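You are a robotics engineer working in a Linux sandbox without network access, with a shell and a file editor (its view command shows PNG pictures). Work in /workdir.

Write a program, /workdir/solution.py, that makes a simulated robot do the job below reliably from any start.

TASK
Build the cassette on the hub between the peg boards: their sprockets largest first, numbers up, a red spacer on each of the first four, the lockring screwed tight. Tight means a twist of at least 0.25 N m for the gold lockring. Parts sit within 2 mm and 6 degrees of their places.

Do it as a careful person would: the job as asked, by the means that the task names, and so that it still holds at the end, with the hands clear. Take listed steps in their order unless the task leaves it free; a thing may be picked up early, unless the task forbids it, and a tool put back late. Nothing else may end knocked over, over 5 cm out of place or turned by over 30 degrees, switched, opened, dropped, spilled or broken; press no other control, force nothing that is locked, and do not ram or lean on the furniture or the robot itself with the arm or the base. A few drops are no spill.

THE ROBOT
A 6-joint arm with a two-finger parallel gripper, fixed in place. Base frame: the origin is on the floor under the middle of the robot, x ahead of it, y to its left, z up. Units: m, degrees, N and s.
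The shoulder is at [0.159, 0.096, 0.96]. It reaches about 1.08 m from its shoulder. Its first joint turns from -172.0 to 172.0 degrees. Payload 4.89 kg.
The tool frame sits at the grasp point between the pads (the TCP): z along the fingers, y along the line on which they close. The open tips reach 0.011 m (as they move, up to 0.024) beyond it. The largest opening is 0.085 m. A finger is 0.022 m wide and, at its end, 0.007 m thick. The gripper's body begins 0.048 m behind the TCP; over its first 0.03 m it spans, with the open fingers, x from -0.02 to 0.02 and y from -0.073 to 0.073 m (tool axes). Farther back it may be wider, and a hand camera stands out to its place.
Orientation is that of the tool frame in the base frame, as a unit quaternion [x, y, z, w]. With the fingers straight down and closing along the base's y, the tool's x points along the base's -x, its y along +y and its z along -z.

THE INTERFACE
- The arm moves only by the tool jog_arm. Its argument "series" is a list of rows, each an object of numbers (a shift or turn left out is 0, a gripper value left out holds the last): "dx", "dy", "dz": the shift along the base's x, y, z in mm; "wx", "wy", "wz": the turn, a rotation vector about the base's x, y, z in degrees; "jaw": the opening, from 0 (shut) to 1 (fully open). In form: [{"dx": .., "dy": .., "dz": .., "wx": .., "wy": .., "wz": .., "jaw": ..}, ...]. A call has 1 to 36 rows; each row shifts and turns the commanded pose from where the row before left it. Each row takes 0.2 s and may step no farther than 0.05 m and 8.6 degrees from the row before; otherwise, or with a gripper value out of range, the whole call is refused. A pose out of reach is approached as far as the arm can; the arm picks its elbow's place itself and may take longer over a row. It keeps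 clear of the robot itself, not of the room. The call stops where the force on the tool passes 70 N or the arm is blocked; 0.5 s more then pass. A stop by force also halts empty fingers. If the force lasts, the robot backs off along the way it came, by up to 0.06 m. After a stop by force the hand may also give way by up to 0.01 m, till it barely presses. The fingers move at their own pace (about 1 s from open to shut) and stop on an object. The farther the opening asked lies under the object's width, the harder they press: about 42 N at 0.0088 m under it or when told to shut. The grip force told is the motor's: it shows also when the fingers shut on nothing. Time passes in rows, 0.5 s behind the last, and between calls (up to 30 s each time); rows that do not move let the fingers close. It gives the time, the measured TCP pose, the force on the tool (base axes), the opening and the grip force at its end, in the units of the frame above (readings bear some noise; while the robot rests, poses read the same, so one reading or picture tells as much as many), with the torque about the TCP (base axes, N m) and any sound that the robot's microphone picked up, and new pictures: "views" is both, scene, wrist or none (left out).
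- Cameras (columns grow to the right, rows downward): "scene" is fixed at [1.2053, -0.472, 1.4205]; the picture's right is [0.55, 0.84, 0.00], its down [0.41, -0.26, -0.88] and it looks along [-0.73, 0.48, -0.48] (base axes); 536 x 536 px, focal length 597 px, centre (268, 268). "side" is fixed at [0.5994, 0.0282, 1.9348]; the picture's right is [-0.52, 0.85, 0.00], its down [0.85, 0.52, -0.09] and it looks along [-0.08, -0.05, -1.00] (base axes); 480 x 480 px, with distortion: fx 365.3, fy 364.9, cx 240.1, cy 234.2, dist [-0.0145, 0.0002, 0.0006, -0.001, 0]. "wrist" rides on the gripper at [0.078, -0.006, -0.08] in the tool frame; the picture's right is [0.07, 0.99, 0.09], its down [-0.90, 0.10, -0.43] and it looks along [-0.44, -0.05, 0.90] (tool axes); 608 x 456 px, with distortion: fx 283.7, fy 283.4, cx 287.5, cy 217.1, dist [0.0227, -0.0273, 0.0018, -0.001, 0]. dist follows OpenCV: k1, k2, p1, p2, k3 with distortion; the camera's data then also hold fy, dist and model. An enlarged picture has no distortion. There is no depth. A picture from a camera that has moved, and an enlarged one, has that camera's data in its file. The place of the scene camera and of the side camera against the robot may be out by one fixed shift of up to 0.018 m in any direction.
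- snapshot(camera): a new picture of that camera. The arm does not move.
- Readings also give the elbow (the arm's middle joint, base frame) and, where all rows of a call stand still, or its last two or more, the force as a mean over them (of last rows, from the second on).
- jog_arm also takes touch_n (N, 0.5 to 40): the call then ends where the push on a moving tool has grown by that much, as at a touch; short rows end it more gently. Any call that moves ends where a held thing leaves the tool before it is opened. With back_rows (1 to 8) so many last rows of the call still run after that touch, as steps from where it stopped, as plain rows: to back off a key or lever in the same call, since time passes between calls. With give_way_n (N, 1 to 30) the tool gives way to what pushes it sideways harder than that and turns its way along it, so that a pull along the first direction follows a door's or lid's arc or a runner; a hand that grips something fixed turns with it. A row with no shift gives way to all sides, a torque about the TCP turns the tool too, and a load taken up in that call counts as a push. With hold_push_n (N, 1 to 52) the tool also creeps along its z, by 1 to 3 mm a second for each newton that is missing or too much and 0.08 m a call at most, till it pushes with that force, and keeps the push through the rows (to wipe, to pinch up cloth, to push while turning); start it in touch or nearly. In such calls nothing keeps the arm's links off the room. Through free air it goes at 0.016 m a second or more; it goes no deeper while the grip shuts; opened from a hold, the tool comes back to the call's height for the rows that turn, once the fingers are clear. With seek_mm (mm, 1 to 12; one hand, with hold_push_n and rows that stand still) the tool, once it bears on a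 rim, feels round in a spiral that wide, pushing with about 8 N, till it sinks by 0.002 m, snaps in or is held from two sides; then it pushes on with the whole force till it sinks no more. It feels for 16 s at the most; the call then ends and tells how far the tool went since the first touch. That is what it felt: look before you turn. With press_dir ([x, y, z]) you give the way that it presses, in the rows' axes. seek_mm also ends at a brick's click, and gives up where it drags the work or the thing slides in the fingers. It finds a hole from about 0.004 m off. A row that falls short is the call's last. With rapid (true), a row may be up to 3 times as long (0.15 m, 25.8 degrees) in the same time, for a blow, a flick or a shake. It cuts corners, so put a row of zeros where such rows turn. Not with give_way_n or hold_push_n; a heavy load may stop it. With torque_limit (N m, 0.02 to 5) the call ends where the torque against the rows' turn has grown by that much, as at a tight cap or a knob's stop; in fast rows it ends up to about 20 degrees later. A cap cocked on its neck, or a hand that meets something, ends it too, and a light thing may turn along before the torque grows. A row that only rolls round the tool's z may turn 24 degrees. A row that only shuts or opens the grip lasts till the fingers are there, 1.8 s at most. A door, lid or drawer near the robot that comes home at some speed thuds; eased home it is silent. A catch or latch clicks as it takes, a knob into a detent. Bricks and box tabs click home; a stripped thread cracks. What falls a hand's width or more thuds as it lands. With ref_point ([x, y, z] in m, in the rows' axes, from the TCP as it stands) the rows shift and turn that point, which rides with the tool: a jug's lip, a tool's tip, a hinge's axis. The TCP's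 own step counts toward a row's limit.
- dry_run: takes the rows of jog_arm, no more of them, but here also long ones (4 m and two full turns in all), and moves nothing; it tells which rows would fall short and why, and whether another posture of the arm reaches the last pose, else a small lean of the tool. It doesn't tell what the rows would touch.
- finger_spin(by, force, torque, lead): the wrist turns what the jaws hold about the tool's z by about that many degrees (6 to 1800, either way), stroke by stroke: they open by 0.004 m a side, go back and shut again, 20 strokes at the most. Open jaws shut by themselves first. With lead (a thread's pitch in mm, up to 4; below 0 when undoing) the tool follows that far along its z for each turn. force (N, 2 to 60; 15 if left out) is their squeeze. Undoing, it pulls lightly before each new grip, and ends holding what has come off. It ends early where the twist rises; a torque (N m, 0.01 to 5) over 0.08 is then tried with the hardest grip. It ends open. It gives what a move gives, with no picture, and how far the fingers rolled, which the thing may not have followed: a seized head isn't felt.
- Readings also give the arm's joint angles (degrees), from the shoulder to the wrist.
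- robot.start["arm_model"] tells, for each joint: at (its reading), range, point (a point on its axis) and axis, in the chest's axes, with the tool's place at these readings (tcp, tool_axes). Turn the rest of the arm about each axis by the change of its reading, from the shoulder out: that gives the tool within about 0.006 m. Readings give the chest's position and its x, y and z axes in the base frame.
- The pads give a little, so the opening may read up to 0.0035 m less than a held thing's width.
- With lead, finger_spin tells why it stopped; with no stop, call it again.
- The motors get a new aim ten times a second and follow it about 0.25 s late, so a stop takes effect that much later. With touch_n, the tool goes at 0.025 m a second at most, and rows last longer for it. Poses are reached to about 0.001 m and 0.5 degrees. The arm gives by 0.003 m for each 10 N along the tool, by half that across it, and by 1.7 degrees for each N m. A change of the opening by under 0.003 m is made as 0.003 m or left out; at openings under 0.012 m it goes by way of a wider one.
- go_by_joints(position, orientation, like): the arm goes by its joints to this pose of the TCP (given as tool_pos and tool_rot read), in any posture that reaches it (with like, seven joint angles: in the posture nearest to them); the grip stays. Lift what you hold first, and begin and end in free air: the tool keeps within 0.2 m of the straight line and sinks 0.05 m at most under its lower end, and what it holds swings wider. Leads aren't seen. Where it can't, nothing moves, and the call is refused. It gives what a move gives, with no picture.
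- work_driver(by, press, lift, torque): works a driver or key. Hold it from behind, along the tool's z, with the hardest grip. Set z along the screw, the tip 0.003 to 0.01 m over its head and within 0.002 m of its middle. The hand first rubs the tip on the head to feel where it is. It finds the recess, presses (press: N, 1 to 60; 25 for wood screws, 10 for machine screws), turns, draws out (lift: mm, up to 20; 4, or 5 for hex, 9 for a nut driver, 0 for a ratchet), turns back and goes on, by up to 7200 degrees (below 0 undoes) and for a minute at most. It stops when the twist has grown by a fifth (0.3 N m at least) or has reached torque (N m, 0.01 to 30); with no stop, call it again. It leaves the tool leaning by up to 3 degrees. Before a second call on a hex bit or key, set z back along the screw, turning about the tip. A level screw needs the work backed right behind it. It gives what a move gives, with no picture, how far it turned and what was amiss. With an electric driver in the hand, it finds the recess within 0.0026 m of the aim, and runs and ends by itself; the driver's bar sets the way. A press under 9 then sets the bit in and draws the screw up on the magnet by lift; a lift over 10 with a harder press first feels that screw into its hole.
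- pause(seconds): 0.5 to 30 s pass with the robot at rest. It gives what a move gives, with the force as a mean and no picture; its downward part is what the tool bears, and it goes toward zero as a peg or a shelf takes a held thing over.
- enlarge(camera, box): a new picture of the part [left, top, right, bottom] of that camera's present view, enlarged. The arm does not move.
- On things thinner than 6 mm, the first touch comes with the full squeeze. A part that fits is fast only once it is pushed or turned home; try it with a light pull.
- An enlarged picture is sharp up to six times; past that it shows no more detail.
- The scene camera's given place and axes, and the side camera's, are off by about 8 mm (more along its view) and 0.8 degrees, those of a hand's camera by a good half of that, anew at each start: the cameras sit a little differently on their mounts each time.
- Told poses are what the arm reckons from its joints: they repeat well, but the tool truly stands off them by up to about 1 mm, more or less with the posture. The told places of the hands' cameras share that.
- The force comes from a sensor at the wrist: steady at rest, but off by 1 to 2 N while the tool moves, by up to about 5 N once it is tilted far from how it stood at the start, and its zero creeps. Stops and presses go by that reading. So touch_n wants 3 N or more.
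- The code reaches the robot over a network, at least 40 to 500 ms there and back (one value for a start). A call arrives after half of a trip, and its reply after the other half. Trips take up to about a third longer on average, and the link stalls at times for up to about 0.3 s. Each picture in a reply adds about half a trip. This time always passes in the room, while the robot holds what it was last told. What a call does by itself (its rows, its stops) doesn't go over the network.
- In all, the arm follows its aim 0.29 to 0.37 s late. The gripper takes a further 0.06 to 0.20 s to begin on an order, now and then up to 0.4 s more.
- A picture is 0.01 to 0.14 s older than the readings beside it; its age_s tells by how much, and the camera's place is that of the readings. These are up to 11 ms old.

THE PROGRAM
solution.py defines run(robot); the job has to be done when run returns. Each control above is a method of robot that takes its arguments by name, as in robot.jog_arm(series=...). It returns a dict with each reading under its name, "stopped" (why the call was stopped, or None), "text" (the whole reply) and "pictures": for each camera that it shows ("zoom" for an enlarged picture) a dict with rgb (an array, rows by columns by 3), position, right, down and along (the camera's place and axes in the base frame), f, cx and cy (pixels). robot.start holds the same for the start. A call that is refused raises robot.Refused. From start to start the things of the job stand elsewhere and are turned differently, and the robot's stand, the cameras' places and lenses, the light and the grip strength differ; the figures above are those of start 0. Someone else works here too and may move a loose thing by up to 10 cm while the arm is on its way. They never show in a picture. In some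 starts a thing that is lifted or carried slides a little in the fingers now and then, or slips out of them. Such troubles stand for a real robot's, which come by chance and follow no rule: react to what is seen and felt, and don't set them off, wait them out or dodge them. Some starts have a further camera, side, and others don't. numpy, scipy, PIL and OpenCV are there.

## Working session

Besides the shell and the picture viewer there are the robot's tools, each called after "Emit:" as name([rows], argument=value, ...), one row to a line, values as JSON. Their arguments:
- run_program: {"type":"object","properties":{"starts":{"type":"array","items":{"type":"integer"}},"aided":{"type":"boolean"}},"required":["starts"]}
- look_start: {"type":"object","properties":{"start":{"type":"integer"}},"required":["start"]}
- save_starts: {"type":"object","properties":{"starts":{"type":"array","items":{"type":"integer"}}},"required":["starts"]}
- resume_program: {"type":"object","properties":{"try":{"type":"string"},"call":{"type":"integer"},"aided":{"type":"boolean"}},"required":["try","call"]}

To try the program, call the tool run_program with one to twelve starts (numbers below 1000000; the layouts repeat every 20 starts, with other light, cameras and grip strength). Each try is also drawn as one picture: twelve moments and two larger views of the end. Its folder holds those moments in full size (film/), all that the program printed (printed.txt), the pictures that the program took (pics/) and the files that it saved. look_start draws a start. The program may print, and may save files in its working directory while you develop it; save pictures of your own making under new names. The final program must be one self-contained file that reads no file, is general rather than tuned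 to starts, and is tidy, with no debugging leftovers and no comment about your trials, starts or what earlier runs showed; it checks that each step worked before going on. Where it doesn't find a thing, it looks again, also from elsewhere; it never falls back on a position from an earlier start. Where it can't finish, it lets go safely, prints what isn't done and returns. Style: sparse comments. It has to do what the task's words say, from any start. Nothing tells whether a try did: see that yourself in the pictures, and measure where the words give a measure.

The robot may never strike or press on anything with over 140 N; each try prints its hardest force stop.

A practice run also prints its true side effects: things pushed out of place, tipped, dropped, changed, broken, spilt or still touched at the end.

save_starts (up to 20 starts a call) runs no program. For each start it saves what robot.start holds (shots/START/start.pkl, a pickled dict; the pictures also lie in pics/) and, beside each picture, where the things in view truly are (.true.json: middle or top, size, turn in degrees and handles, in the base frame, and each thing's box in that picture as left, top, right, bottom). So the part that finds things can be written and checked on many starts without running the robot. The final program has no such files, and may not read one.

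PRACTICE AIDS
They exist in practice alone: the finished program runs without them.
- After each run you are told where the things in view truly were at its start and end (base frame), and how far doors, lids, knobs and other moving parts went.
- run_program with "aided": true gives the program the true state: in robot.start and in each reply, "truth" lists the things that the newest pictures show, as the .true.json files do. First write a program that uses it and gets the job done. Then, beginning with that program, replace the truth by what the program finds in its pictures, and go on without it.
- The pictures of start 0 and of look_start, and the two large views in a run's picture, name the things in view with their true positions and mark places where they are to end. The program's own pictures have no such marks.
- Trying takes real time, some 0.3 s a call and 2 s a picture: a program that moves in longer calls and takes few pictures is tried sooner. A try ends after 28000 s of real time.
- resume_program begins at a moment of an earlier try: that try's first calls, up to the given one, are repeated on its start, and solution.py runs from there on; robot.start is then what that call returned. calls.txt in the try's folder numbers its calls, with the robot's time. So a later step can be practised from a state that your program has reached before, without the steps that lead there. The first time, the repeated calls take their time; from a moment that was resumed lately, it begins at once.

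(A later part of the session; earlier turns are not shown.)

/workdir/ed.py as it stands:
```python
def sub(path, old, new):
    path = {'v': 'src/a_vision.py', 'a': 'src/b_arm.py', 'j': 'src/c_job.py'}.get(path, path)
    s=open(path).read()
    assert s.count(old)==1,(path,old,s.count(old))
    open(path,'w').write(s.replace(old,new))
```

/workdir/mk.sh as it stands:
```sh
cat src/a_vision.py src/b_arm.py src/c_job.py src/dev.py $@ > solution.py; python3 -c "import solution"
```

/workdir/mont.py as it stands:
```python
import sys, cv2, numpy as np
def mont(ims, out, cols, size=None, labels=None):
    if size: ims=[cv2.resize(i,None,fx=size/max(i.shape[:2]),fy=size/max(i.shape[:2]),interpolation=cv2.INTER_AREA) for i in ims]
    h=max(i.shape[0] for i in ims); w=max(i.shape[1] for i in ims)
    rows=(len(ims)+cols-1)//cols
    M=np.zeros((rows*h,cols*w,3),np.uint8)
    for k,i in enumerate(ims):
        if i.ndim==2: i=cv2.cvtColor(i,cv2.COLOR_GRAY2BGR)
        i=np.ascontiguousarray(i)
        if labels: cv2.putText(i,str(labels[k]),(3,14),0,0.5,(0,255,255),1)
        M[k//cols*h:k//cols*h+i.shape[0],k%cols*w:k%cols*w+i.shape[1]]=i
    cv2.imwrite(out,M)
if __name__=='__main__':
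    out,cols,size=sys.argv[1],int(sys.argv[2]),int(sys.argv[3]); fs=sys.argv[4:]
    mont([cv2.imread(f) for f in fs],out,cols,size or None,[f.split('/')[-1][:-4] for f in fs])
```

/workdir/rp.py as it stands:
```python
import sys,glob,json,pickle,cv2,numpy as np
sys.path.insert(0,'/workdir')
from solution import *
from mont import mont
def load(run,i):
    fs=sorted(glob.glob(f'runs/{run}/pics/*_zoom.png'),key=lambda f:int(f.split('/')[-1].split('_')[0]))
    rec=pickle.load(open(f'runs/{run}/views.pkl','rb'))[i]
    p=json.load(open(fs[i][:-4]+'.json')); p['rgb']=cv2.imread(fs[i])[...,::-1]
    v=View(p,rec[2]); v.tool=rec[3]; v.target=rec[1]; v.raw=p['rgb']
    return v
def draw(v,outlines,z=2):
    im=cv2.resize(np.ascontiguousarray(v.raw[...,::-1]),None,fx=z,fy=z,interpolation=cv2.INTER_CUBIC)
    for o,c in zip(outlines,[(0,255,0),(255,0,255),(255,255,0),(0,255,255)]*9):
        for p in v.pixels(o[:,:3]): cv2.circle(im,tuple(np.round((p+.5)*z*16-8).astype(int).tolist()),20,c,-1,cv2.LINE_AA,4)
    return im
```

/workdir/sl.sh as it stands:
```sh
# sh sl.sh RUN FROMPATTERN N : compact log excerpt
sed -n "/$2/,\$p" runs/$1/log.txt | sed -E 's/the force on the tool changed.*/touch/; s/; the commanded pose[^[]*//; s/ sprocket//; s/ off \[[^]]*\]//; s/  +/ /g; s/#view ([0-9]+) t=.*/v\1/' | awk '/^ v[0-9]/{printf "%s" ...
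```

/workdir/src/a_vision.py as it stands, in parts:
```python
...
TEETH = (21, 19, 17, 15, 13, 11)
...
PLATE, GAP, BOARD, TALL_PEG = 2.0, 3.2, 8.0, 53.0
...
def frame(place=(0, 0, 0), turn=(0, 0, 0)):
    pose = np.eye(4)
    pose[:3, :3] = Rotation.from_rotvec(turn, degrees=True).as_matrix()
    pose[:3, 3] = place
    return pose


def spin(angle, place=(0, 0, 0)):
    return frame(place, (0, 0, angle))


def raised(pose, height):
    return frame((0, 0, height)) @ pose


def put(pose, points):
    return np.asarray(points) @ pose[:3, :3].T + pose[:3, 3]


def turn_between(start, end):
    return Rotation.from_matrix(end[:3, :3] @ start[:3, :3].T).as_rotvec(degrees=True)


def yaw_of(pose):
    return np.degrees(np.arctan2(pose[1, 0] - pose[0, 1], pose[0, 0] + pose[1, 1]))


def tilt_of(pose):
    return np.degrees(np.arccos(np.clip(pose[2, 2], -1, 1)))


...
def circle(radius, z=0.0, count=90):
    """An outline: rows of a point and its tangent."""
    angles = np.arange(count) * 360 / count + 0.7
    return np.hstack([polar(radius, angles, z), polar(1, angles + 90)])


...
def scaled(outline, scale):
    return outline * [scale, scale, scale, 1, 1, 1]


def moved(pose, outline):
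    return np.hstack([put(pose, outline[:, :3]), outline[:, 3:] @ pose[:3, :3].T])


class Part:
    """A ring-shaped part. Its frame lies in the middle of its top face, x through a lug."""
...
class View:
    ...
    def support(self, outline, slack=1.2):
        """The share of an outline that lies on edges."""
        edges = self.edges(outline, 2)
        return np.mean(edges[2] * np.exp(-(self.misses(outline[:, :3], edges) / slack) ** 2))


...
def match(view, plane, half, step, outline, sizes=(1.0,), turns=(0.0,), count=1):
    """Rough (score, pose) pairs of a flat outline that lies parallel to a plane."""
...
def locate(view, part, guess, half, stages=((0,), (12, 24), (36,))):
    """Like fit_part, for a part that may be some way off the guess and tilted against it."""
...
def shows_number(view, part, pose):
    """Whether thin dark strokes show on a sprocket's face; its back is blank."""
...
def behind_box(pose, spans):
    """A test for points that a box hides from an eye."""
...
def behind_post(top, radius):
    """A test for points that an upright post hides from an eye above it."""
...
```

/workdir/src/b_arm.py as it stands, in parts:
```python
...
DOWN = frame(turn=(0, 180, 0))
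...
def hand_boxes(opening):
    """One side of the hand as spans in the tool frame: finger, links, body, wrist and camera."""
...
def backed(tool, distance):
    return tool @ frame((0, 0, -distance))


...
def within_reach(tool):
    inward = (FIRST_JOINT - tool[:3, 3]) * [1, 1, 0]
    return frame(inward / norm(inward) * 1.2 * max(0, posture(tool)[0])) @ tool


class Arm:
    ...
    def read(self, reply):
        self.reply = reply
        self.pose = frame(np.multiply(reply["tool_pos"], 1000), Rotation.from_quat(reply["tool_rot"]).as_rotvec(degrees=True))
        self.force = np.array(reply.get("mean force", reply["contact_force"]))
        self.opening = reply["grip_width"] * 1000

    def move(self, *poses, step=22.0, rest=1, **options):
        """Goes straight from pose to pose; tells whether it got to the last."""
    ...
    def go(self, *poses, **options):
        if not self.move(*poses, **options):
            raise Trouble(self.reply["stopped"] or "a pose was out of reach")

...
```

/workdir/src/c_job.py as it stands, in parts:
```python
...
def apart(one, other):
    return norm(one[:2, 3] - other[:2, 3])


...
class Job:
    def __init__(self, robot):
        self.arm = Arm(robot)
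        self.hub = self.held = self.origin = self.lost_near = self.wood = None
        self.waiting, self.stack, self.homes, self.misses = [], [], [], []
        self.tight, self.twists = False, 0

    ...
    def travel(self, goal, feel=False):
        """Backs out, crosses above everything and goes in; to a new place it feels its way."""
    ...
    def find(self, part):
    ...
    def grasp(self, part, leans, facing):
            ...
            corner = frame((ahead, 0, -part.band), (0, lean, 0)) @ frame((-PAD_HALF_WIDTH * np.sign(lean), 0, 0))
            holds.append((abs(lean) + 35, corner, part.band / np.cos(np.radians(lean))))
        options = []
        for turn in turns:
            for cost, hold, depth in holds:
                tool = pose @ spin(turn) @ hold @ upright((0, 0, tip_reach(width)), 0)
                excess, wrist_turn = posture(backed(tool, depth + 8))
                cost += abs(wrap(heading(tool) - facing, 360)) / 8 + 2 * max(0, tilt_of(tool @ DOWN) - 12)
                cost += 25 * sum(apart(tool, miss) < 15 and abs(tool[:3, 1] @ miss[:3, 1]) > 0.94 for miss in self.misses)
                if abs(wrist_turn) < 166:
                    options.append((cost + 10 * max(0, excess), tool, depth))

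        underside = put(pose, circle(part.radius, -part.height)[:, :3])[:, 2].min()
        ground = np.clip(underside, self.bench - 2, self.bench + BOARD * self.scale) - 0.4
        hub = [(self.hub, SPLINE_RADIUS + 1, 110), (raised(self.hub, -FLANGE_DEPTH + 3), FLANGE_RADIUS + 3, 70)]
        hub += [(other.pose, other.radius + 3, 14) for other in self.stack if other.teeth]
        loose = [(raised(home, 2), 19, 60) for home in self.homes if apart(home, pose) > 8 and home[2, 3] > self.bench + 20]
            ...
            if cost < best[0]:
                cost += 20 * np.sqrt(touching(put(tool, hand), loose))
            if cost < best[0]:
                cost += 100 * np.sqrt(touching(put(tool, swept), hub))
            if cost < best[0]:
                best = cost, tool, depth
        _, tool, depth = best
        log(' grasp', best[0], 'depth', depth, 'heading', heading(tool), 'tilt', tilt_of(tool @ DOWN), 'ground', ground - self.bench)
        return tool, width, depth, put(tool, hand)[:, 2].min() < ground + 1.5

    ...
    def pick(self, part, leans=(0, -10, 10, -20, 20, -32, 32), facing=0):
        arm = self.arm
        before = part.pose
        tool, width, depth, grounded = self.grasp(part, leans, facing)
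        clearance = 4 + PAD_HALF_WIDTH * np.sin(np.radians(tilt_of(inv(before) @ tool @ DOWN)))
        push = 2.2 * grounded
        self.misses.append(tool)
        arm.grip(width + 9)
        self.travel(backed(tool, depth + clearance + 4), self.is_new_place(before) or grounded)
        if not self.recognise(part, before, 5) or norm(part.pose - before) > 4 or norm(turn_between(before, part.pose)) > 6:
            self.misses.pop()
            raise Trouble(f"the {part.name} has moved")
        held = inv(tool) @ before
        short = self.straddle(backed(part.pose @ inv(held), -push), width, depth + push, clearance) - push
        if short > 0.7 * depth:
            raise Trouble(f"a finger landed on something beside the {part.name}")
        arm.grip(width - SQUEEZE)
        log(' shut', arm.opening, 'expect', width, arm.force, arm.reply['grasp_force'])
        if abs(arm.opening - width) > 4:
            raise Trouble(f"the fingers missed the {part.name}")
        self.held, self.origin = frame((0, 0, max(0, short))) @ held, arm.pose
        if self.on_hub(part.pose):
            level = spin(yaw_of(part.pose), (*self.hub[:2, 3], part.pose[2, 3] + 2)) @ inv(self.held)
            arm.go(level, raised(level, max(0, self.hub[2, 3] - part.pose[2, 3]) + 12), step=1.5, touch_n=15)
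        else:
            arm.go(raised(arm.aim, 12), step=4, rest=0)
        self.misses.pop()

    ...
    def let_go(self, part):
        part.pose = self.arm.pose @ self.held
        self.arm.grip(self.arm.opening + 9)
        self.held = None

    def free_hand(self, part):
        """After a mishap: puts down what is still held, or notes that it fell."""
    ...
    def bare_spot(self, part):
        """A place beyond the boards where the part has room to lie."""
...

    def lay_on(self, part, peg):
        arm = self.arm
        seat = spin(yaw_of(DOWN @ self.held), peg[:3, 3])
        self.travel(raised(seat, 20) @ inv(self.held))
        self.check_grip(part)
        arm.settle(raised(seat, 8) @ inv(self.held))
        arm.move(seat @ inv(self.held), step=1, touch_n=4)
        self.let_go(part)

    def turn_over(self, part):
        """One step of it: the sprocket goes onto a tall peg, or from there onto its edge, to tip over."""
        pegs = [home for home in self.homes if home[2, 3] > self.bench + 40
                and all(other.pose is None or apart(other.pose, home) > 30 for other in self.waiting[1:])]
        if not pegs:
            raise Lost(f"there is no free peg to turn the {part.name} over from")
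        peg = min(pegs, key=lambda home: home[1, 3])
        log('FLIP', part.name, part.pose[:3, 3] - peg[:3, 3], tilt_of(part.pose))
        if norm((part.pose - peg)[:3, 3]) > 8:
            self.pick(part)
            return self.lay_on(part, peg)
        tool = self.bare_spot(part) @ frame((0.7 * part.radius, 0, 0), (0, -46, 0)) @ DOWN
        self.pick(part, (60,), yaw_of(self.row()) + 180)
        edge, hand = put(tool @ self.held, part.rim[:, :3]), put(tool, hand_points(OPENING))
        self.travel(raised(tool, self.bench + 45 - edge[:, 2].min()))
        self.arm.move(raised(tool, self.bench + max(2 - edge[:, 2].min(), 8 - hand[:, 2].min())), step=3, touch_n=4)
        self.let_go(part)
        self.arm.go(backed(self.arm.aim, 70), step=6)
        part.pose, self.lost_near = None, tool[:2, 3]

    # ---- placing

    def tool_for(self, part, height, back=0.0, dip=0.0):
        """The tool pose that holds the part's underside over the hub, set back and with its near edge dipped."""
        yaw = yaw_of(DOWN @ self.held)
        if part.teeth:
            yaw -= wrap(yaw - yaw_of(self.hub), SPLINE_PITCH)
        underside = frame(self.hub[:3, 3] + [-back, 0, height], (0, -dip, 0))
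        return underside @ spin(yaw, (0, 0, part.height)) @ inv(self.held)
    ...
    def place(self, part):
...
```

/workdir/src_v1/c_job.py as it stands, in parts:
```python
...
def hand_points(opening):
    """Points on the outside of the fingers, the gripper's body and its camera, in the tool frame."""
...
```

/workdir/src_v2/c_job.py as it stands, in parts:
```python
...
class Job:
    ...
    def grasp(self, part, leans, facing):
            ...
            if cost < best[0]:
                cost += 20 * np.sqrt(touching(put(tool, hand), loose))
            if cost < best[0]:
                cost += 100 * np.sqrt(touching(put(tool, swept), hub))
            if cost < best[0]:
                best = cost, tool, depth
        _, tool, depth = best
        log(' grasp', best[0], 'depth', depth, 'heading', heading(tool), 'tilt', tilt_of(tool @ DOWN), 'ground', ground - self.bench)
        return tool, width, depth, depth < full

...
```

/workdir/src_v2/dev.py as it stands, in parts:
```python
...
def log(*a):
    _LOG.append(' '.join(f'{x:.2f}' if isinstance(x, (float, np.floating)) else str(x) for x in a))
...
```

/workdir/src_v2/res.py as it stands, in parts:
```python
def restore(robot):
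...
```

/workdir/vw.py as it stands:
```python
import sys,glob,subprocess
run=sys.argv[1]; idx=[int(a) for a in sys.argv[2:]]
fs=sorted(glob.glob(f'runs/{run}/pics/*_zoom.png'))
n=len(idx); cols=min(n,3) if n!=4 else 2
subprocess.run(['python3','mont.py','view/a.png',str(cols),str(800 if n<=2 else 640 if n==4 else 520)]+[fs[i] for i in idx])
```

```bash
cd /workdir && python3 - <<'E'
from ed import sub
import re
sub('j','return tool, width, depth, put(tool, hand)[:, 2].min() < ground + 1.5','return tool, width, depth, depth < full')
s=open('src/c_job.py').read().replace('grounded','shallow')
a=s.index('    def lay_on'); b=s.index('    # ---- placing')
s=s[:a]+'''    def turn_over(self, part):
        """One step of it: the part is laid on a bare spot, or stood on its edge there so that it tips over."""
        arm = self.arm
        if self.spot is None:
            self.spot = self.bare_spot(part)
            return
        log('FLIP', part.name, part.pose[:3, 3] - self.spot[:3, 3], tilt_of(part.pose))
        if apart(part.pose, self.spot) > 25:
            self.pick(part)
            tool = spin(yaw_of(DOWN @ self.held), self.spot[:3, 3]) @ inv(self.held)
        else:
            self.pick(part, (62,), yaw_of(self.spot) + 180)
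            tool = self.spot @ frame((0.7 * part.radius, 0, 0), (0, -46, 0)) @ DOWN
        edge = put(tool @ self.held, np.vstack([part.rim[:, :3] - [0, 0, z] for z in (0, part.band)]))
        tool = raised(tool, self.bench + max(1 - edge[:, 2].min(), 2 - put(tool, hand_points(arm.opening))[:, 2].min()))
        self.travel(raised(tool, 40))
        arm.move(tool, step=3, touch_n=4)
        log(' set', arm.pose[:3, 3] - tool[:3, 3], arm.force, arm.opening)
        self.let_go(part)
        arm.go(backed(arm.aim, 60), step=6)
        part.pose, self.lost_near = None, self.spot[:2, 3]

'''+s[b:]
open('src/c_job.py','w').write(s)
sub('j','self.lost_near = self.wood = None','self.lost_near = self.wood = self.spot = None')
sub('j','25 * sum(apart(tool, miss) < 15 and abs(tool[:3, 1] @ miss[:3, 1]) > 0.94 for miss in self.misses)','25 * sum((tool[:3, 1] @ miss[:3, 1]) ** 10 for miss in self.misses if apart(tool, miss) < 15)')
E
cat > src/exp.py <<'E'

def _run(robot):
    j = restore(robot); arm = j.arm
    def flips(part, n):
        for k in range(n):
            try:
                j.misses = []
                j.find(part)
                print(part.name, 'face', part.face_up, 'off', None if j.spot is None else np.round((inv(j.spot) @ part.pose)[:3, 3]), 't', arm.reply['time_s'])
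                j.turn_over(part)
            except Lost as t:
                print('LOST', t); return
            except Trouble as t:
                print('TROUBLE', t); log('TROUBLE', t); j.free_hand(part)
    part = j.waiting[0]
    part.pose = spin(68.84, (495.07, -692.55, 879.23))
    flips(part, 6)
    for idx in (8, 10):
        j.find(part); j.pick(part)
        j.travel(spin(yaw_of(part.pose), (*j.hub[:2, 3], j.hub[2, 3] + 30)) @ inv(j.held)); j.place(part); j.level += 2; j.floor = j.level
        part = j.waiting[idx]; j.waiting.insert(0, j.waiting.pop(idx))
        flips(part, 6)
E
sh mk.sh src/res.py src/exp.py
```

```text
(no output)
```

Emit:
resume_program(try="012_start23", call=120)

```text
start 23: the program ran to its end; ended at 1236 s after 298 calls; force stops 0; side effects: none; picture: runs/016_start23/film.png
truly, at the start (base frame, m): twenty-one tooth sprocket middle [0.555, 0.046, 0.925], turned 102.0 degrees; red cassette spacer middle [0.447, -0.034, 0.899], turned -98.0 degrees; nineteen tooth sprocket middle [0.569, -0.517, 0.925], turned -105.0 degrees; red cassette spacer middle [0.445, -0.103, 0.899], turned 101.0 degrees; seventeen tooth sprocket middle [0.549, -0.083, 0.899], turned -82.0 degrees; red cassette spacer middle [0.474, -0.545, 0.899], turned -67.0 degrees; fifteen tooth sprocket middle [0.54, -0.398, 0.899], turned -83.0 degrees; red cassette spacer middle [0.455, -0.468, 0.899], turned -103.0 degrees; thirteen tooth sprocket middle [0.45, 0.045, 0.899], turned -81.0 degrees; eleven tooth sprocket middle [0.436, -0.389, 0.9], turned 109.0 degrees; gold lockring middle [0.405, -0.241, 0.886], turned -112.0 degrees; peg board middle [0.498, -0.027, 0.903], turned -91.0 degrees; rim gauge arm middle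 [0.747, 0.027, 1.016], turned to 60.0 degrees (shut 0.0, open 60.0)
truly, at the end (base frame, m): 
truly, parts that move: rim gauge arm turns from 0 (shut) to 60 (open) degrees: 60 at the start, 60 to 60 on the way, 60 at the end; hub bearing slides from 0 (shut) to 7 (open) mm: 0 at the start, 0 to 0 on the way, 0 at the end
21T sprocket face True off None t 298.8
21T sprocket face True off [77. 94.  2.] t 309.3
21T sprocket face True off [-0.  0.  2.] t 382.8
21T sprocket face False off [14.  0.  2.] t 471.0
TROUBLE a pose was out of reach
TROUBLE a pose was out of reach
TROUBLE a pose was out of reach
13T sprocket face True off [ 42. 832.  23.] t 577.7
13T sprocket face True off [-1. -2.  2.] t 651.8
13T sprocket face False off [21. -1.  2.] t 738.0
TROUBLE a pose was out of reach
TROUBLE a pose was out of reach
13T sprocket face False off [21. -3.  2.] t 797.9
TROUBLE a pose was out of reach
TROUBLE a pose was out of reach
lockring face True off [ -7. 547.  17.] t 910.1
lockring face True off [-1. -0. 17.] t 966.5
lockring face True off [63.  3. 17.] t 1041.1
lockring face True off [ 0. -0. 17.] t 1097.2
lockring face False off [ 7.  1. 10.] t 1169.8
TROUBLE a pose was out of reach
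```

```bash
cd /workdir && grep -E "FLIP|grasp|shut| at | set |TROUBLE|NOTE" runs/016_start23/log.txt | sed -E 's/the force on the tool changed.*/touch/; s/  +/ /g' | cut -c1-200 | head -70
```

```text
 NOTE 296.40 3.87 times; it has an f, cx and cy of its own
FLIP spot [-70.67 -93.03 0. ] 77.97 -22.07
FLIP 21T sprocket [75.69 95.03 1.89] 0.27
 grasp 45.77 depth 1.94 heading -6.15 tilt 9.74 ground -0.61
 at [-0.2 0.25 0.52] [ 0.4 0.6 -0.4] room 6.65
 shut 78.40 expect 78.45 [-0.46 0.58 2.66] 35.10
 set [ 0.71 0.17 -0.83] [ 0.2 0.3 -0.9] 78.40
FLIP 21T sprocket [-0.42 0. 1.68] 0.22
 grasp 196.70 depth 4.07 heading 179.88 tilt 61.79 ground -0.79
 at [-0.2 -0.23 0.16] [ 2.5 1.9 -4.2] room 6.65
 shut 78.40 expect 78.45 [ 1.92 1.55 -2.85] 35.00
 set [0.6 0.25 0.19] [ 1.8 1.1 -3.3] 78.40
FLIP 21T sprocket [14.26 0.39 2.05] 0.21
 grasp 196.61 depth 4.07 heading -179.02 tilt 61.80 ground -0.42
 at [0.81 0.3 0.83] [ 2.3 1.5 -3.7] room 6.65
 shut 78.40 expect 78.45 [ 2.04 1.39 -2.62] 34.70
 NOTE 499.90 out of reach, approached as far as the arm can: row 18 (row 18: joint 3 at its end (1 is at the shoulder); short by 0.002 m and 7.0 degrees)
TROUBLE a pose was out of reach
 NOTE 525.30 out of reach, approached as far as the arm can: row 19 (row 19: joint 3 at its end (1 is at the shoulder); short by 0.003 m and 7.0 degrees)
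TROUBLE a pose was out of reach
 NOTE 527.90 out of reach, approached as far as the arm can: row 7 (row 7: joint 3 at its end (1 is at the shoulder); short by 0.005 m and 7.0 degrees)
TROUBLE a pose was out of reach
 grasp 45.07 depth 1.94 heading 0.54 tilt 10.21 ground -0.78
 at [ 0.01 -0.21 -0.68] [-0.4 -0.9 0.2] room 6.65
 shut 78.40 expect 78.45 [-0.37 0.06 3.42] 34.40
FLIP 13T sprocket [ 30.49 832.92 22.76] 0.27
 grasp 0.83 depth 10.91 heading -6.66 tilt 0.27 ground 7.24
 at [ 0.15 -0.32 0.11] [ 0.1 -0.5 -0.2] room 8.76
 shut 49.30 expect 49.44 [-0.08 -0.46 0.48] 34.10
 set [-0.83 -2.13 0.6 ] [-0.3 -0.2 -0.4] 49.30
FLIP 13T sprocket [-1.1 -2.2 2.29] 0.24
 grasp 196.69 depth 4.07 heading 179.55 tilt 61.76 ground -0.13
 at [ 0.19 0.15 -0.12] [ 2.5 1.6 -4.2] room 8.76
 shut 49.60 expect 49.44 [ 2.12 0.97 -2.66] 34.90
 set [ 1.61 -1.5 -0.21] [ 2.3 1.1 -2.8] 49.60
FLIP 13T sprocket [21.02 -1.09 2.15] 0.18
 grasp 196.68 depth 4.07 heading -179.32 tilt 61.83 ground -0.24
 at [ 0.55 0.82 -0.24] [ 2.6 0.8 -3.9] room 8.76
 shut 49.60 expect 49.44 [ 2.55 0.81 -3.38] 35.10
 NOTE 767.00 out of reach, approached as far as the arm can: row 17 (row 17: joint 3 at its end (1 is at the shoulder); short by 0.003 m and 4.0 degrees)
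TROUBLE a pose was out of reach
 NOTE 792.10 out of reach, approached as far as the arm can: row 18 (row 18: joint 3 at its end (1 is at the shoulder); short by 0.003 m and 4.0 degrees)
TROUBLE a pose was out of reach
FLIP 13T sprocket [20.98 -2.63 2.27] 0.22
 grasp 196.62 depth 4.07 heading -179.28 tilt 61.80 ground -0.14
 at [0.54 0.41 0.22] [ 1.9 1.5 -3.5] room 9.46
 shut 49.60 expect 49.44 [ 1.62 0.93 -2.76] 34.60
 NOTE 828.00 out of reach, approached as far as the arm can: row 17 (row 17: joint 3 at its end (1 is at the shoulder); short by 0.002 m and 7.0 degrees)
TROUBLE a pose was out of reach
 NOTE 853.20 out of reach, approached as far as the arm can: row 19 (row 19: joint 3 at its end (1 is at the shoulder); short by 0.003 m and 7.0 degrees)
TROUBLE a pose was out of reach
 grasp 45.04 depth 1.94 heading 0.34 tilt 9.81 ground -0.12
 at [ 0.28 0.03 -1.01] [0.5 0.1 0.1] room 8.76
 shut 49.30 expect 49.44 [0.1 0.16 0.71] 34.90
FLIP lockring [-14.84 546.57 17.02] 0.07
 grasp 0.00 depth 8.08 heading -0.00 tilt 0.07 ground -0.03
 at [ 0.05 -0.43 -0.63] [-0.1 -0.5 0.1] room 8.33
 shut 36.50 expect 37.07 [-0.06 -0.68 0.36] 35.40
 NOTE 934.90 stopped in row 15: touch
 set [-0.43 -0.33 5.71] [-0.1 -1.7 0.6] 36.50
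FLIP lockring [-0.6 -0.44 16.94] 0.06
 grasp 161.98 depth 8.08 heading -179.99 tilt 61.94 ground -0.11
 at [0.91 0.35 0.11] [ 1.8 0.9 -3.8] room 9.33
 shut 36.50 expect 37.07 [ 1.84 0.6 -3.48] 34.50
 set [ 0.4 -0.12 -0.32] [ 1.9 0.9 -2.9] 36.50
FLIP lockring [62.68 4.03 16.68] 0.12
 grasp 10.00 depth 8.08 heading 0.00 tilt 9.88 ground -0.38
 at [-0.08 -0.61 0.11] [-0.3 -0.9 0.1] room 9.33
 shut 36.80 expect 37.07 [ 0.02 -0.22 -0.39] 33.90
 NOTE 1064.80 stopped in row 15: touch
```

View /workdir/runs/016_start23/film.png

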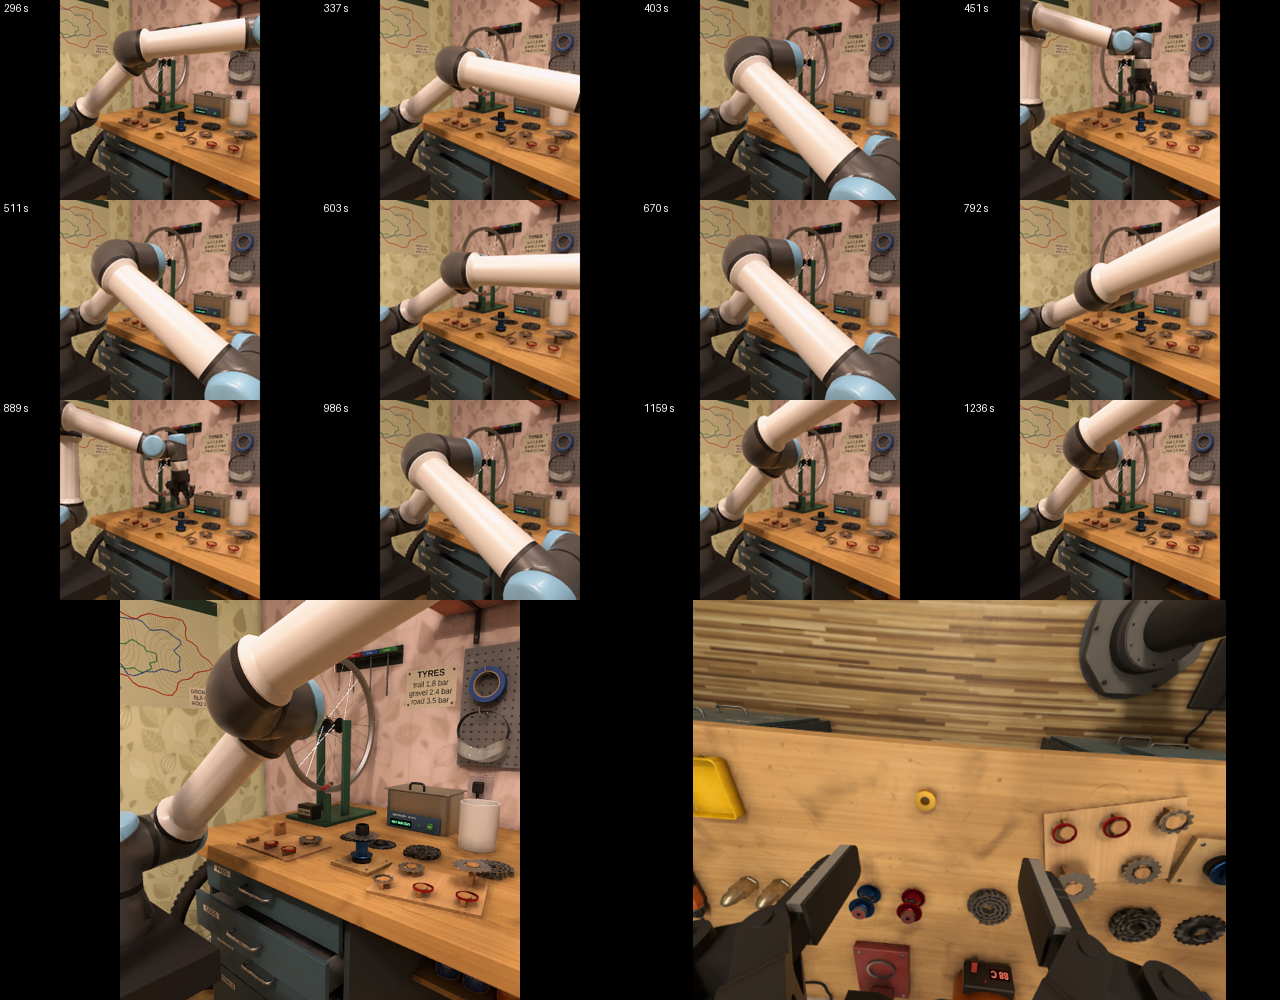

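```bash
cd /workdir && python3 - <<'E'
from ed import sub
sub('a','''        rows, aims = [], [self.aim]
        for pose in poses:
            start = aims[-1]
            shift, turn = pose[:3, 3] - start[:3, 3], turn_between(start, pose)
            count = int(np.ceil(max(norm(shift) / step, norm(turn) / 7.5, 1)))
            for k in range(1, count + 1):
                rows.append(dict(zip(("dx", "dy", "dz", "wx", "wy", "wz"), (np.r_[shift, turn] / count).tolist())))
                aims.append(frame(start[:3, 3] + shift * k / count, turn * k / count) @ frame(-start[:3, 3]) @ start)
        rows += [{"dx": 0.0}] * rest
        aims += aims[-1:] * rest
''','''        aims = [self.aim] + subdivided([self.aim, *poses], step)
        rows = [dict(zip(("dx", "dy", "dz", "wx", "wy", "wz"), np.r_[(end - start)[:3, 3], turn_between(start, end)].tolist()))
                for start, end in zip(aims, aims[1:])]
        rows += [{"dx": 0.0}] * rest
        aims += aims[-1:] * rest
''')
sub('a','''class Arm:''','''def subdivided(poses, step):
    """Short steps along the straight ways from pose to pose."""
    steps = []
    for start, end in zip(poses, poses[1:]):
        place, shift, turn = start[:3, 3], (end - start)[:3, 3], turn_between(start, end)
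        count = int(np.ceil(max(norm(shift) / step, norm(turn) / 7.5, 1) - 1e-6))
        steps += [frame(place + shift * k / count, turn * k / count) @ frame(-place) @ start for k in range(1, count + 1)]
    return steps


class Arm:''')
sub('j','''        way = [within_reach(pose) for pose in (out, start, *halfway, end, into, goal)]
        arm.go(*way, rest=2,''','''        way = subdivided([arm.aim, *map(within_reach, (out, start, *halfway, end, into, goal))], 22)
        arm.go(*map(within_reach, way), rest=2,''')
E
cat > src/exp.py <<'E'

def _run(robot):
    j = restore(robot); arm = j.arm
    def flips(part, n):
        for k in range(n):
            try:
                j.misses = []
                j.find(part)
                print(part.name, 'face', part.face_up, 'off', None if j.spot is None else np.round((inv(j.spot) @ part.pose)[:3, 3]), 'tilt', round(tilt_of(part.pose)), 't', arm.reply['time_s'])
                j.turn_over(part)
            except Lost as t:
                print('LOST', t); return
            except Trouble as t:
                print('TROUBLE', t); log('TROUBLE', t); j.free_hand(part)
    part = j.waiting[0]
    part.pose = spin(68.84, (495.07, -692.55, 879.23))
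    flips(part, 4)
    for idx, n in ((9, 4), (10, 9)):
        j.find(part); j.pick(part)
        j.place(part); j.level += 5; j.floor = j.level
        part = j.waiting[idx]; j.waiting.insert(0, j.waiting.pop(idx))
        flips(part, n)
E
sh mk.sh src/res.py src/exp.py
```

```text
(no output)
```

Emit:
resume_program(try="012_start23", call=120)

```text
start 23: the program crashed; ended at 877 s after 154 calls; force stops 0; side effects: the hand isn't clear of cassette cog11; picture: runs/017_start23/film.png
truly, at the start (base frame, m): twenty-one tooth sprocket middle [0.555, 0.046, 0.925], turned 102.0 degrees; red cassette spacer middle [0.447, -0.034, 0.899], turned -98.0 degrees; nineteen tooth sprocket middle [0.569, -0.517, 0.925], turned -105.0 degrees; red cassette spacer middle [0.445, -0.103, 0.899], turned 101.0 degrees; seventeen tooth sprocket middle [0.549, -0.083, 0.899], turned -82.0 degrees; red cassette spacer middle [0.474, -0.545, 0.899], turned -67.0 degrees; fifteen tooth sprocket middle [0.54, -0.398, 0.899], turned -83.0 degrees; red cassette spacer middle [0.455, -0.468, 0.899], turned -103.0 degrees; thirteen tooth sprocket middle [0.45, 0.045, 0.899], turned -81.0 degrees; eleven tooth sprocket middle [0.436, -0.389, 0.9], turned 109.0 degrees; gold lockring middle [0.405, -0.241, 0.886], turned -112.0 degrees; peg board middle [0.498, -0.027, 0.903], turned -91.0 degrees; rim gauge arm middle [0.747, 0.027, 1.016], turned to 60.0 degrees (shut 0.0, open 60.0)
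truly, at the end (base frame, m): twenty-one tooth sprocket middle [0.522, -0.276, 0.952], turned 149.0 degrees; red cassette spacer middle [0.447, -0.034, 0.899], turned -98.0 degrees; nineteen tooth sprocket middle [0.569, -0.517, 0.925], turned -105.0 degrees; red cassette spacer middle [0.445, -0.103, 0.899], turned 101.0 degrees; seventeen tooth sprocket middle [0.549, -0.083, 0.899], turned -82.0 degrees; red cassette spacer middle [0.474, -0.545, 0.899], turned -67.0 degrees; fifteen tooth sprocket middle [0.54, -0.398, 0.899], turned -83.0 degrees; red cassette spacer middle [0.455, -0.468, 0.899], turned -103.0 degrees; thirteen tooth sprocket middle [0.45, 0.045, 0.899], turned -81.0 degrees; eleven tooth sprocket middle [0.44, -0.788, 0.88], turned -104.0 degrees; gold lockring middle [0.405, -0.241, 0.886], turned -112.0 degrees; bare chain middle [0.682, -0.65, 0.885], turned -41.0 degrees; peg board middle [0.505, -0.458, 0.903], turned -77.0 degrees; bare chain middle [0.686, -0.52, 0.885], turned -111.0 degrees
truly, parts that move: rim gauge arm turns from 0 (shut) to 60 (open) degrees: 60 at the start, 60 to 60 on the way, 60 at the end; hub bearing slides from 0 (shut) to 7 (open) mm: 0 at the start, 0 to 0 on the way, 0 at the end
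21T sprocket face True off None tilt 0 t 298.8
21T sprocket face True off [77. 94.  2.] tilt 0 t 309.3
21T sprocket face True off [-1. -0.  2.] tilt 0 t 381.8
21T sprocket face False off [21. -6.  2.] tilt 0 t 472.3
11T sprocket face True off [ 22. 398.  26.] tilt 0 t 601.0
11T sprocket face True off [-1. -0.  6.] tilt 0 t 676.5
11T sprocket face True off [20. -0.  3.] tilt 0 t 770.2
TROUBLE the 11T sprocket has moved
11T sprocket face True off [20. -0.  3.] tilt 0 t 815.8
TROUBLE the 11T sprocket has moved
Traceback (most recent call last):
  File "solution.py", line 1150, in run
    _run(robot)
    ~~~~^^^^^^^
  File "solution.py", line 1197, in _run
    j.find(part); j.pick(part)
                  ~~~~~~^^^^^^
  File "solution.py", line 901, in pick
    raise Trouble(f"the {part.name} has moved")
<run_path>.Trouble: the 11T sprocket has moved
```

```bash
cd /workdir && tail -42 runs/017_start23/log.txt | sed -E 's/ sprocket//; s/  +/ /g' | awk '/^ #v/{printf "%s",$0; next} /^ (lugs|ink)/{printf "%s;",$0; next} {print}' | cut -c1-170; n=$(ls runs/017_start23/pics/*_zoom.png | wc -l); python3 vw.py 017_start23 $((n-3)) $((n-2))
```

```text
 #view 29 t=746.8sightings [('11T', 0.64, 436, -786, 888), ('11T', 0.55, 440, -788, 880), ('11T', 0.54, 441, -788, 878), ('11T', 0.52, 435, -786, 890), ('11T', 0.47, 440,
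 #view 30 t=746.811T seen 0.53 [ 439.11 -787.65 880.45] off [ 3.19 -1.26 -7.07] tilt 0.21 yaw -104.19 True
 lugs 0.62; ink 19.75; #view 31 t=770.211T seen 0.52 [ 439.88 -787.74 879.9 ] off [ 0.77 -0.09 -0.56] tilt 0.14 yaw -104.18 True
 lugs 0.63; ink 14.30;FLIP 11T [20.45 0.03 2.56] 0.14
 grasp 196.76 depth 4.07 heading -179.14 tilt 61.88 ground -2.40
 #view 32 t=794.611T seen 0.43 [ 439.76 -787.62 879.53] off [-0.12 0.12 -0.37] tilt 0.27 yaw -104.06 True
TROUBLE the 11T has moved
 #view 33 t=815.811T seen 0.51 [ 439.83 -787.52 880.14] off [-0.05 0.22 0.24] tilt 0.23 yaw -104.22 True
 lugs 0.63; ink 14.21;FLIP 11T [20.4 0.25 2.8 ] 0.23
 grasp 196.57 depth 4.07 heading -179.18 tilt 61.78 ground -2.40
 #view 34 t=839.611T seen 0.43 [ 439.79 -787.5 879.59] off [-0.03 0.01 -0.54] tilt 0.27 yaw -104.06 True
TROUBLE the 11T has moved
 #view 35 t=860.811T seen 0.52 [ 439.82 -787.57 880.06] off [-0.01 -0.06 -0.08] tilt 0.17 yaw -104.20 True
 lugs 0.64; ink 13.81; grasp 24.10 depth 4.91 heading 0.80 tilt 0.17 ground -2.40
 #view 36 t=876.911T seen 0.39 [ 440.07 -787.76 879.63] off [ 0.25 -0.19 -0.43] tilt 0.23 yaw -104.24 True
CRASH Traceback (most recent call last):
 File "solution.py", line 1150, in run
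 _run(robot)
 ~~~~^^^^^^^
 File "solution.py", line 1197, in _run
 j.find(part); j.pick(part)
 ~~~~~~^^^^^^
 File "solution.py", line 901, in pick
 raise Trouble(f"the {part.name} has moved")
<run_path>.Trouble: the 11T has moved
```

View /workdir/view/a.png

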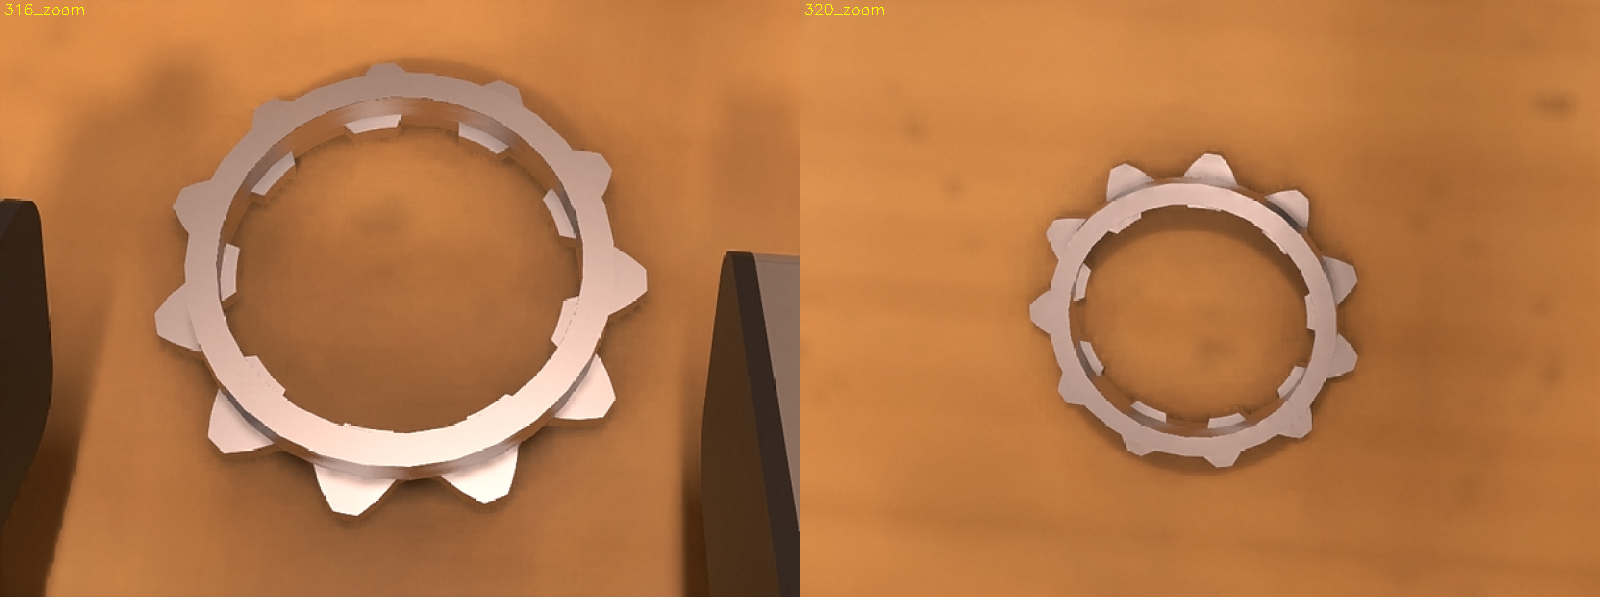

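```bash
cd /workdir && python3 - <<'E'
from ed import sub
sub('v','''        if kind == "upturned lockring":
            end = frame((0, 0, self.height - self.band))
            self.walls[1:] = (moved(end, self.bore), self.height, -1), (moved(end, circle(11.05 * scale)), 0, 1)
        self.pose, self.face_up = None, not teeth
''','''        self.collar = [scaled(circle(r, height - band), scale) for r in collar if height > band]
        self.pose, self.face_up = None, not teeth

    def upturned(self):
        """How a part with a collar on its underside looks when it lies the other way up."""
        other, (inner, outer) = copy(self), self.collar
        beyond = norm(self.rim[:, :2], axis=1) > norm(outer[0, :2]) + 1
        other.walls = [(np.vstack([self.rim[beyond], outer]), 0, 1), (inner, 0, -1)]
        return other
''')
sub('v','import cv2\n','from copy import copy\n\nimport cv2\n')
sub('v','face = (17.2 + radius - 4.25) / 2','face, collar = (17.2 + radius - 4.25) / 2, (17.2, 20.2)')
sub('v','radius, height, band, face = 20.87, GAP, GAP, 19.0','radius, height, band, face, collar = 20.87, GAP, GAP, 19.0, ()')
sub('v','radius, height, band, face = 19.4, 17.4, 10.55, 14.0','radius, height, band, face, collar = 19.4, 17.4, 10.55, 14.0, (8.62, 11.05)')
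sub('v','> (0.0015 if part.teeth == TEETH[-1] else 0.006)','> 0.006')
sub('j','''        if part.kind == "lockring":
            upturned = locate(view, Part("upturned lockring", self.scale), guess, half, [(0,)])''','''        if part.collar:
            upturned = locate(view, part.upturned(), pose, half, [(0,)])''')
sub('j','''            face_up = shows_number(view, part, pose)
''','''            if not part.collar:
                face_up = shows_number(view, part, pose)
''')
E
sh mk.sh; cat > t10.py <<'E'
from rp import *
import re
v=load('017_start23',36); s=.9554; P=frame((440.07,-787.76,879.63))
print(sorted([(round(v.support(moved(P,scaled(circle(R,h),s)),3),2),round(R,1),round(h,2)) for R in np.arange(19,22,.1) for h in np.arange(2.2,4.2,.25)])[-4:])
L=[]
for f in sorted(glob.glob('runs/0[01][0-9]_start*/log.txt')):
    run=f.split('/')[1]
    if run[:3] not in('017','009','012'): continue
    top,s=np.array([521.63, -275.91, 978.61]), 0.9554
    for l in open(f):
        A=re.findall(r'\[([-\d. e+]*)\]',l)
        m=re.match(r'\s+#view (\d+)',l)
        if m: view=int(m.group(1))
        if l.startswith('hub'): top=np.array(A[1].split(),float); s=float(l.split()[-1])
        m=re.match(r'(lockring|11T sprocket) seen ([\d.]+).*yaw ([-\d.]+)',l)
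        if m and float(m.group(2))>0.38: L.append((run,view,m.group(1),float(m.group(2)),np.array(A[0].split(),float),s,top,float(m.group(3))))
from multiprocessing import Pool
def f(r):
    run,i,name,sup,p,s,top,t=r
    part=Part('lockring',s) if name=='lockring' else Part('sprocket',s,11)
    v=load(run,i); v.blinds=[behind_post(top,16.3*s)]+[behind_box(v.tool@spin(side),box) for side in (0,180) for box in hand_boxes(52)[:2]]
    g=spin(t,v.target)
    a=locate(v,part,g,12); b=locate(v,part.upturned(),g,12,((0,),)); c=locate(v,part.upturned(),a[1],12,((0,),))
    return name,run,i,sup,round(a[0],2),round(b[0],2),round(c[0],2),round(b[1][2,3]-top[2]+106*s,1),round(tilt_of(b[1]),1),round(tilt_of(c[1]),1)
with Pool(2) as P: R=P.map(f,L)
for name in ('lockring','11T sprocket'):
    up=[r for r in R if r[4]>=max(r[5:7]) and r[0]==name]; dn=[r for r in R if r[4]<max(r[5:7]) and r[0]==name]
    print(name,len(up),len(dn))
    for r in sorted(up,key=lambda r:r[4]-max(r[5:7]))[:7]: print(' up',*r[1:])
    for r in sorted(dn,key=lambda r:min(r[5:7])-r[4])[:8]: print(' dn',*r[1:])
E
OMP_NUM_THREADS=1 python3 t10.py
```

```text
[(0.7, 20.1, 3.2), (0.7, 20.2, 2.95), (0.7, 20.2, 3.45), (0.71, 20.2, 3.2)]
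lockring 228 61
 up 012_start24 271 0.41 0.4 0.28 0.3 85.8 2.2 27.0
 up 012_start25 221 0.7 0.7 0.39 0.39 10.4 10.7 10.7
 up 012_start22 308 0.75 0.75 0.44 0.44 8.5 11.3 11.3
 up 012_start23 25 0.72 0.72 0.41 0.41 9.3 10.8 10.7
 up 012_start26 209 0.81 0.81 0.46 0.46 19.6 16.4 16.5
 up 012_start29 158 0.78 0.78 0.43 0.43 8.2 11.7 11.7
 up 012_start36 25 0.76 0.76 0.39 0.39 6.4 13.3 13.3
 dn 012_start32 321 0.54 0.53 0.7 0.42 11.3 0.2 13.9
 dn 012_start27 159 0.47 0.47 0.67 0.37 11.6 0.2 9.4
 dn 012_start27 161 0.47 0.47 0.67 0.37 11.8 0.3 9.0
 dn 012_start21 308 0.44 0.44 0.69 0.35 11.6 0.4 14.4
 dn 012_start27 156 0.47 0.46 0.67 0.37 11.6 0.3 9.4
 dn 012_start32 322 0.46 0.47 0.71 0.42 11.2 0.1 13.8
 dn 012_start21 316 0.61 0.61 0.72 0.72 11.1 0.1 0.1
 dn 012_start21 332 0.61 0.62 0.74 0.74 118.1 0.1 0.1
11T sprocket 169 7
 up 017_start23 21 0.76 0.0 0.0 0.0 26.7 0.0 0.0
 up 012_start32 306 0.55 0.55 0.35 0.35 92.3 0.1 0.1
 up 012_start32 298 0.53 0.53 0.31 0.31 95.2 4.8 4.8
 up 012_start20 384 0.53 0.53 0.26 0.26 5.9 0.2 0.2
 up 012_start20 387 0.63 0.63 0.36 0.36 94.3 0.1 0.1
 up 012_start22 271 0.6 0.6 0.32 0.32 82.1 0.4 0.4
 up 012_start22 297 0.59 0.59 0.31 0.31 81.9 0.4 0.5
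 dn 017_start23 30 0.53 0.66 0.85 0.85 1.6 0.4 0.4
 dn 017_start23 32 0.43 0.52 0.75 0.75 2.3 0.5 0.5
 dn 017_start23 34 0.43 0.51 0.76 0.75 2.5 0.5 0.5
 dn 017_start23 36 0.39 0.51 0.75 0.75 2.4 0.4 0.4
 dn 017_start23 33 0.51 0.43 0.68 0.68 2.1 0.4 0.4
 dn 017_start23 35 0.52 0.43 0.68 0.68 2.1 0.3 0.3
 dn 017_start23 31 0.52 0.52 0.8 0.8 2.4 0.3 0.3
```

```bash
cd /workdir && python3 - <<'E'
from ed import sub
sub('j','part.upturned(), pose, half','part.upturned(), guess, half')
sub('src/exp.py','    flips(part, 4)\n','    flips(part, 1)\n')
E
sh mk.sh src/res.py src/exp.py
```

```text
(no output)
```

Emit:
resume_program(try="012_start23", call=120)

```text
start 23: the program ran to its end; ended at 1566 s after 363 calls; force stops 0; side effects: none; picture: runs/018_start23/film.png
truly, at the start (base frame, m): twenty-one tooth sprocket middle [0.555, 0.046, 0.925], turned 102.0 degrees; red cassette spacer middle [0.447, -0.034, 0.899], turned -98.0 degrees; nineteen tooth sprocket middle [0.569, -0.517, 0.925], turned -105.0 degrees; red cassette spacer middle [0.445, -0.103, 0.899], turned 101.0 degrees; seventeen tooth sprocket middle [0.549, -0.083, 0.899], turned -82.0 degrees; red cassette spacer middle [0.474, -0.545, 0.899], turned -67.0 degrees; fifteen tooth sprocket middle [0.54, -0.398, 0.899], turned -83.0 degrees; red cassette spacer middle [0.455, -0.468, 0.899], turned -103.0 degrees; thirteen tooth sprocket middle [0.45, 0.045, 0.899], turned -81.0 degrees; eleven tooth sprocket middle [0.436, -0.389, 0.9], turned 109.0 degrees; gold lockring middle [0.405, -0.241, 0.886], turned -112.0 degrees; peg board middle [0.498, -0.027, 0.903], turned -91.0 degrees; rim gauge arm middle [0.747, 0.027, 1.016], turned to 60.0 degrees (shut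 0.0, open 60.0)
truly, at the end (base frame, m): twenty-one tooth sprocket middle [0.522, -0.276, 0.952], turned -171.0 degrees; red cassette spacer middle [0.447, -0.034, 0.899], turned -98.0 degrees; nineteen tooth sprocket middle [0.569, -0.517, 0.925], turned -105.0 degrees; red cassette spacer middle [0.445, -0.103, 0.899], turned 101.0 degrees; seventeen tooth sprocket middle [0.549, -0.083, 0.899], turned -82.0 degrees; red cassette spacer middle [0.474, -0.545, 0.899], turned -67.0 degrees; fifteen tooth sprocket middle [0.54, -0.398, 0.899], turned -83.0 degrees; red cassette spacer middle [0.455, -0.468, 0.899], turned -103.0 degrees; thirteen tooth sprocket middle [0.45, 0.045, 0.899], turned -81.0 degrees; eleven tooth sprocket middle [0.522, -0.276, 0.956], turned 108.0 degrees; gold lockring middle [0.42, -0.787, 0.886], turned -72.0 degrees; hub bearing middle [0.678, -0.82, 0.93], slid to 0.0 (shut 0.0, open 0.007); wheel hub middle [0.678, -0.82, 0.901], turned -91.0 degrees; wheel hub middle [0.675, -0.92, 0.901], turned -91.0 degrees; bare chain middle [0.682, -0.65, 0.885], turned -41.0 degrees; peg board middle [0.505, -0.458, 0.903], turned -77.0 degrees
truly, parts that move: rim gauge arm turns from 0 (shut) to 60 (open) degrees: 60 at the start, 60 to 60 on the way, 60 at the end; hub bearing slides from 0 (shut) to 7 (open) mm: 0 at the start, 0 to 0 on the way, 0 at the end
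21T sprocket face True off None tilt 0 t 298.8
11T sprocket face True off [ 22. 398.  26.] tilt 0 t 349.1
11T sprocket face True off [-1. -1.  6.] tilt 0 t 425.3
11T sprocket face False off [20. -1.  2.] tilt 0 t 561.8
TROUBLE a pose was out of reach
lockring face True off [ -7. 547.  17.] tilt 0 t 1007.1
lockring face True off [-1.  0. 17.] tilt 0 t 1065.8
lockring face True off [64. -1. 17.] tilt 0 t 1141.3
lockring face True off [ 1. -0. 17.] tilt 0 t 1199.7
lockring face True off [63.  3. 17.] tilt 0 t 1271.8
lockring face True off [-0. -1. 17.] tilt 0 t 1329.9
lockring face True off [ 65. -10.  17.] tilt 0 t 1405.7
lockring face True off [ 0. -0. 17.] tilt 0 t 1461.6
lockring face True off [64.  1. 17.] tilt 0 t 1536.5
```

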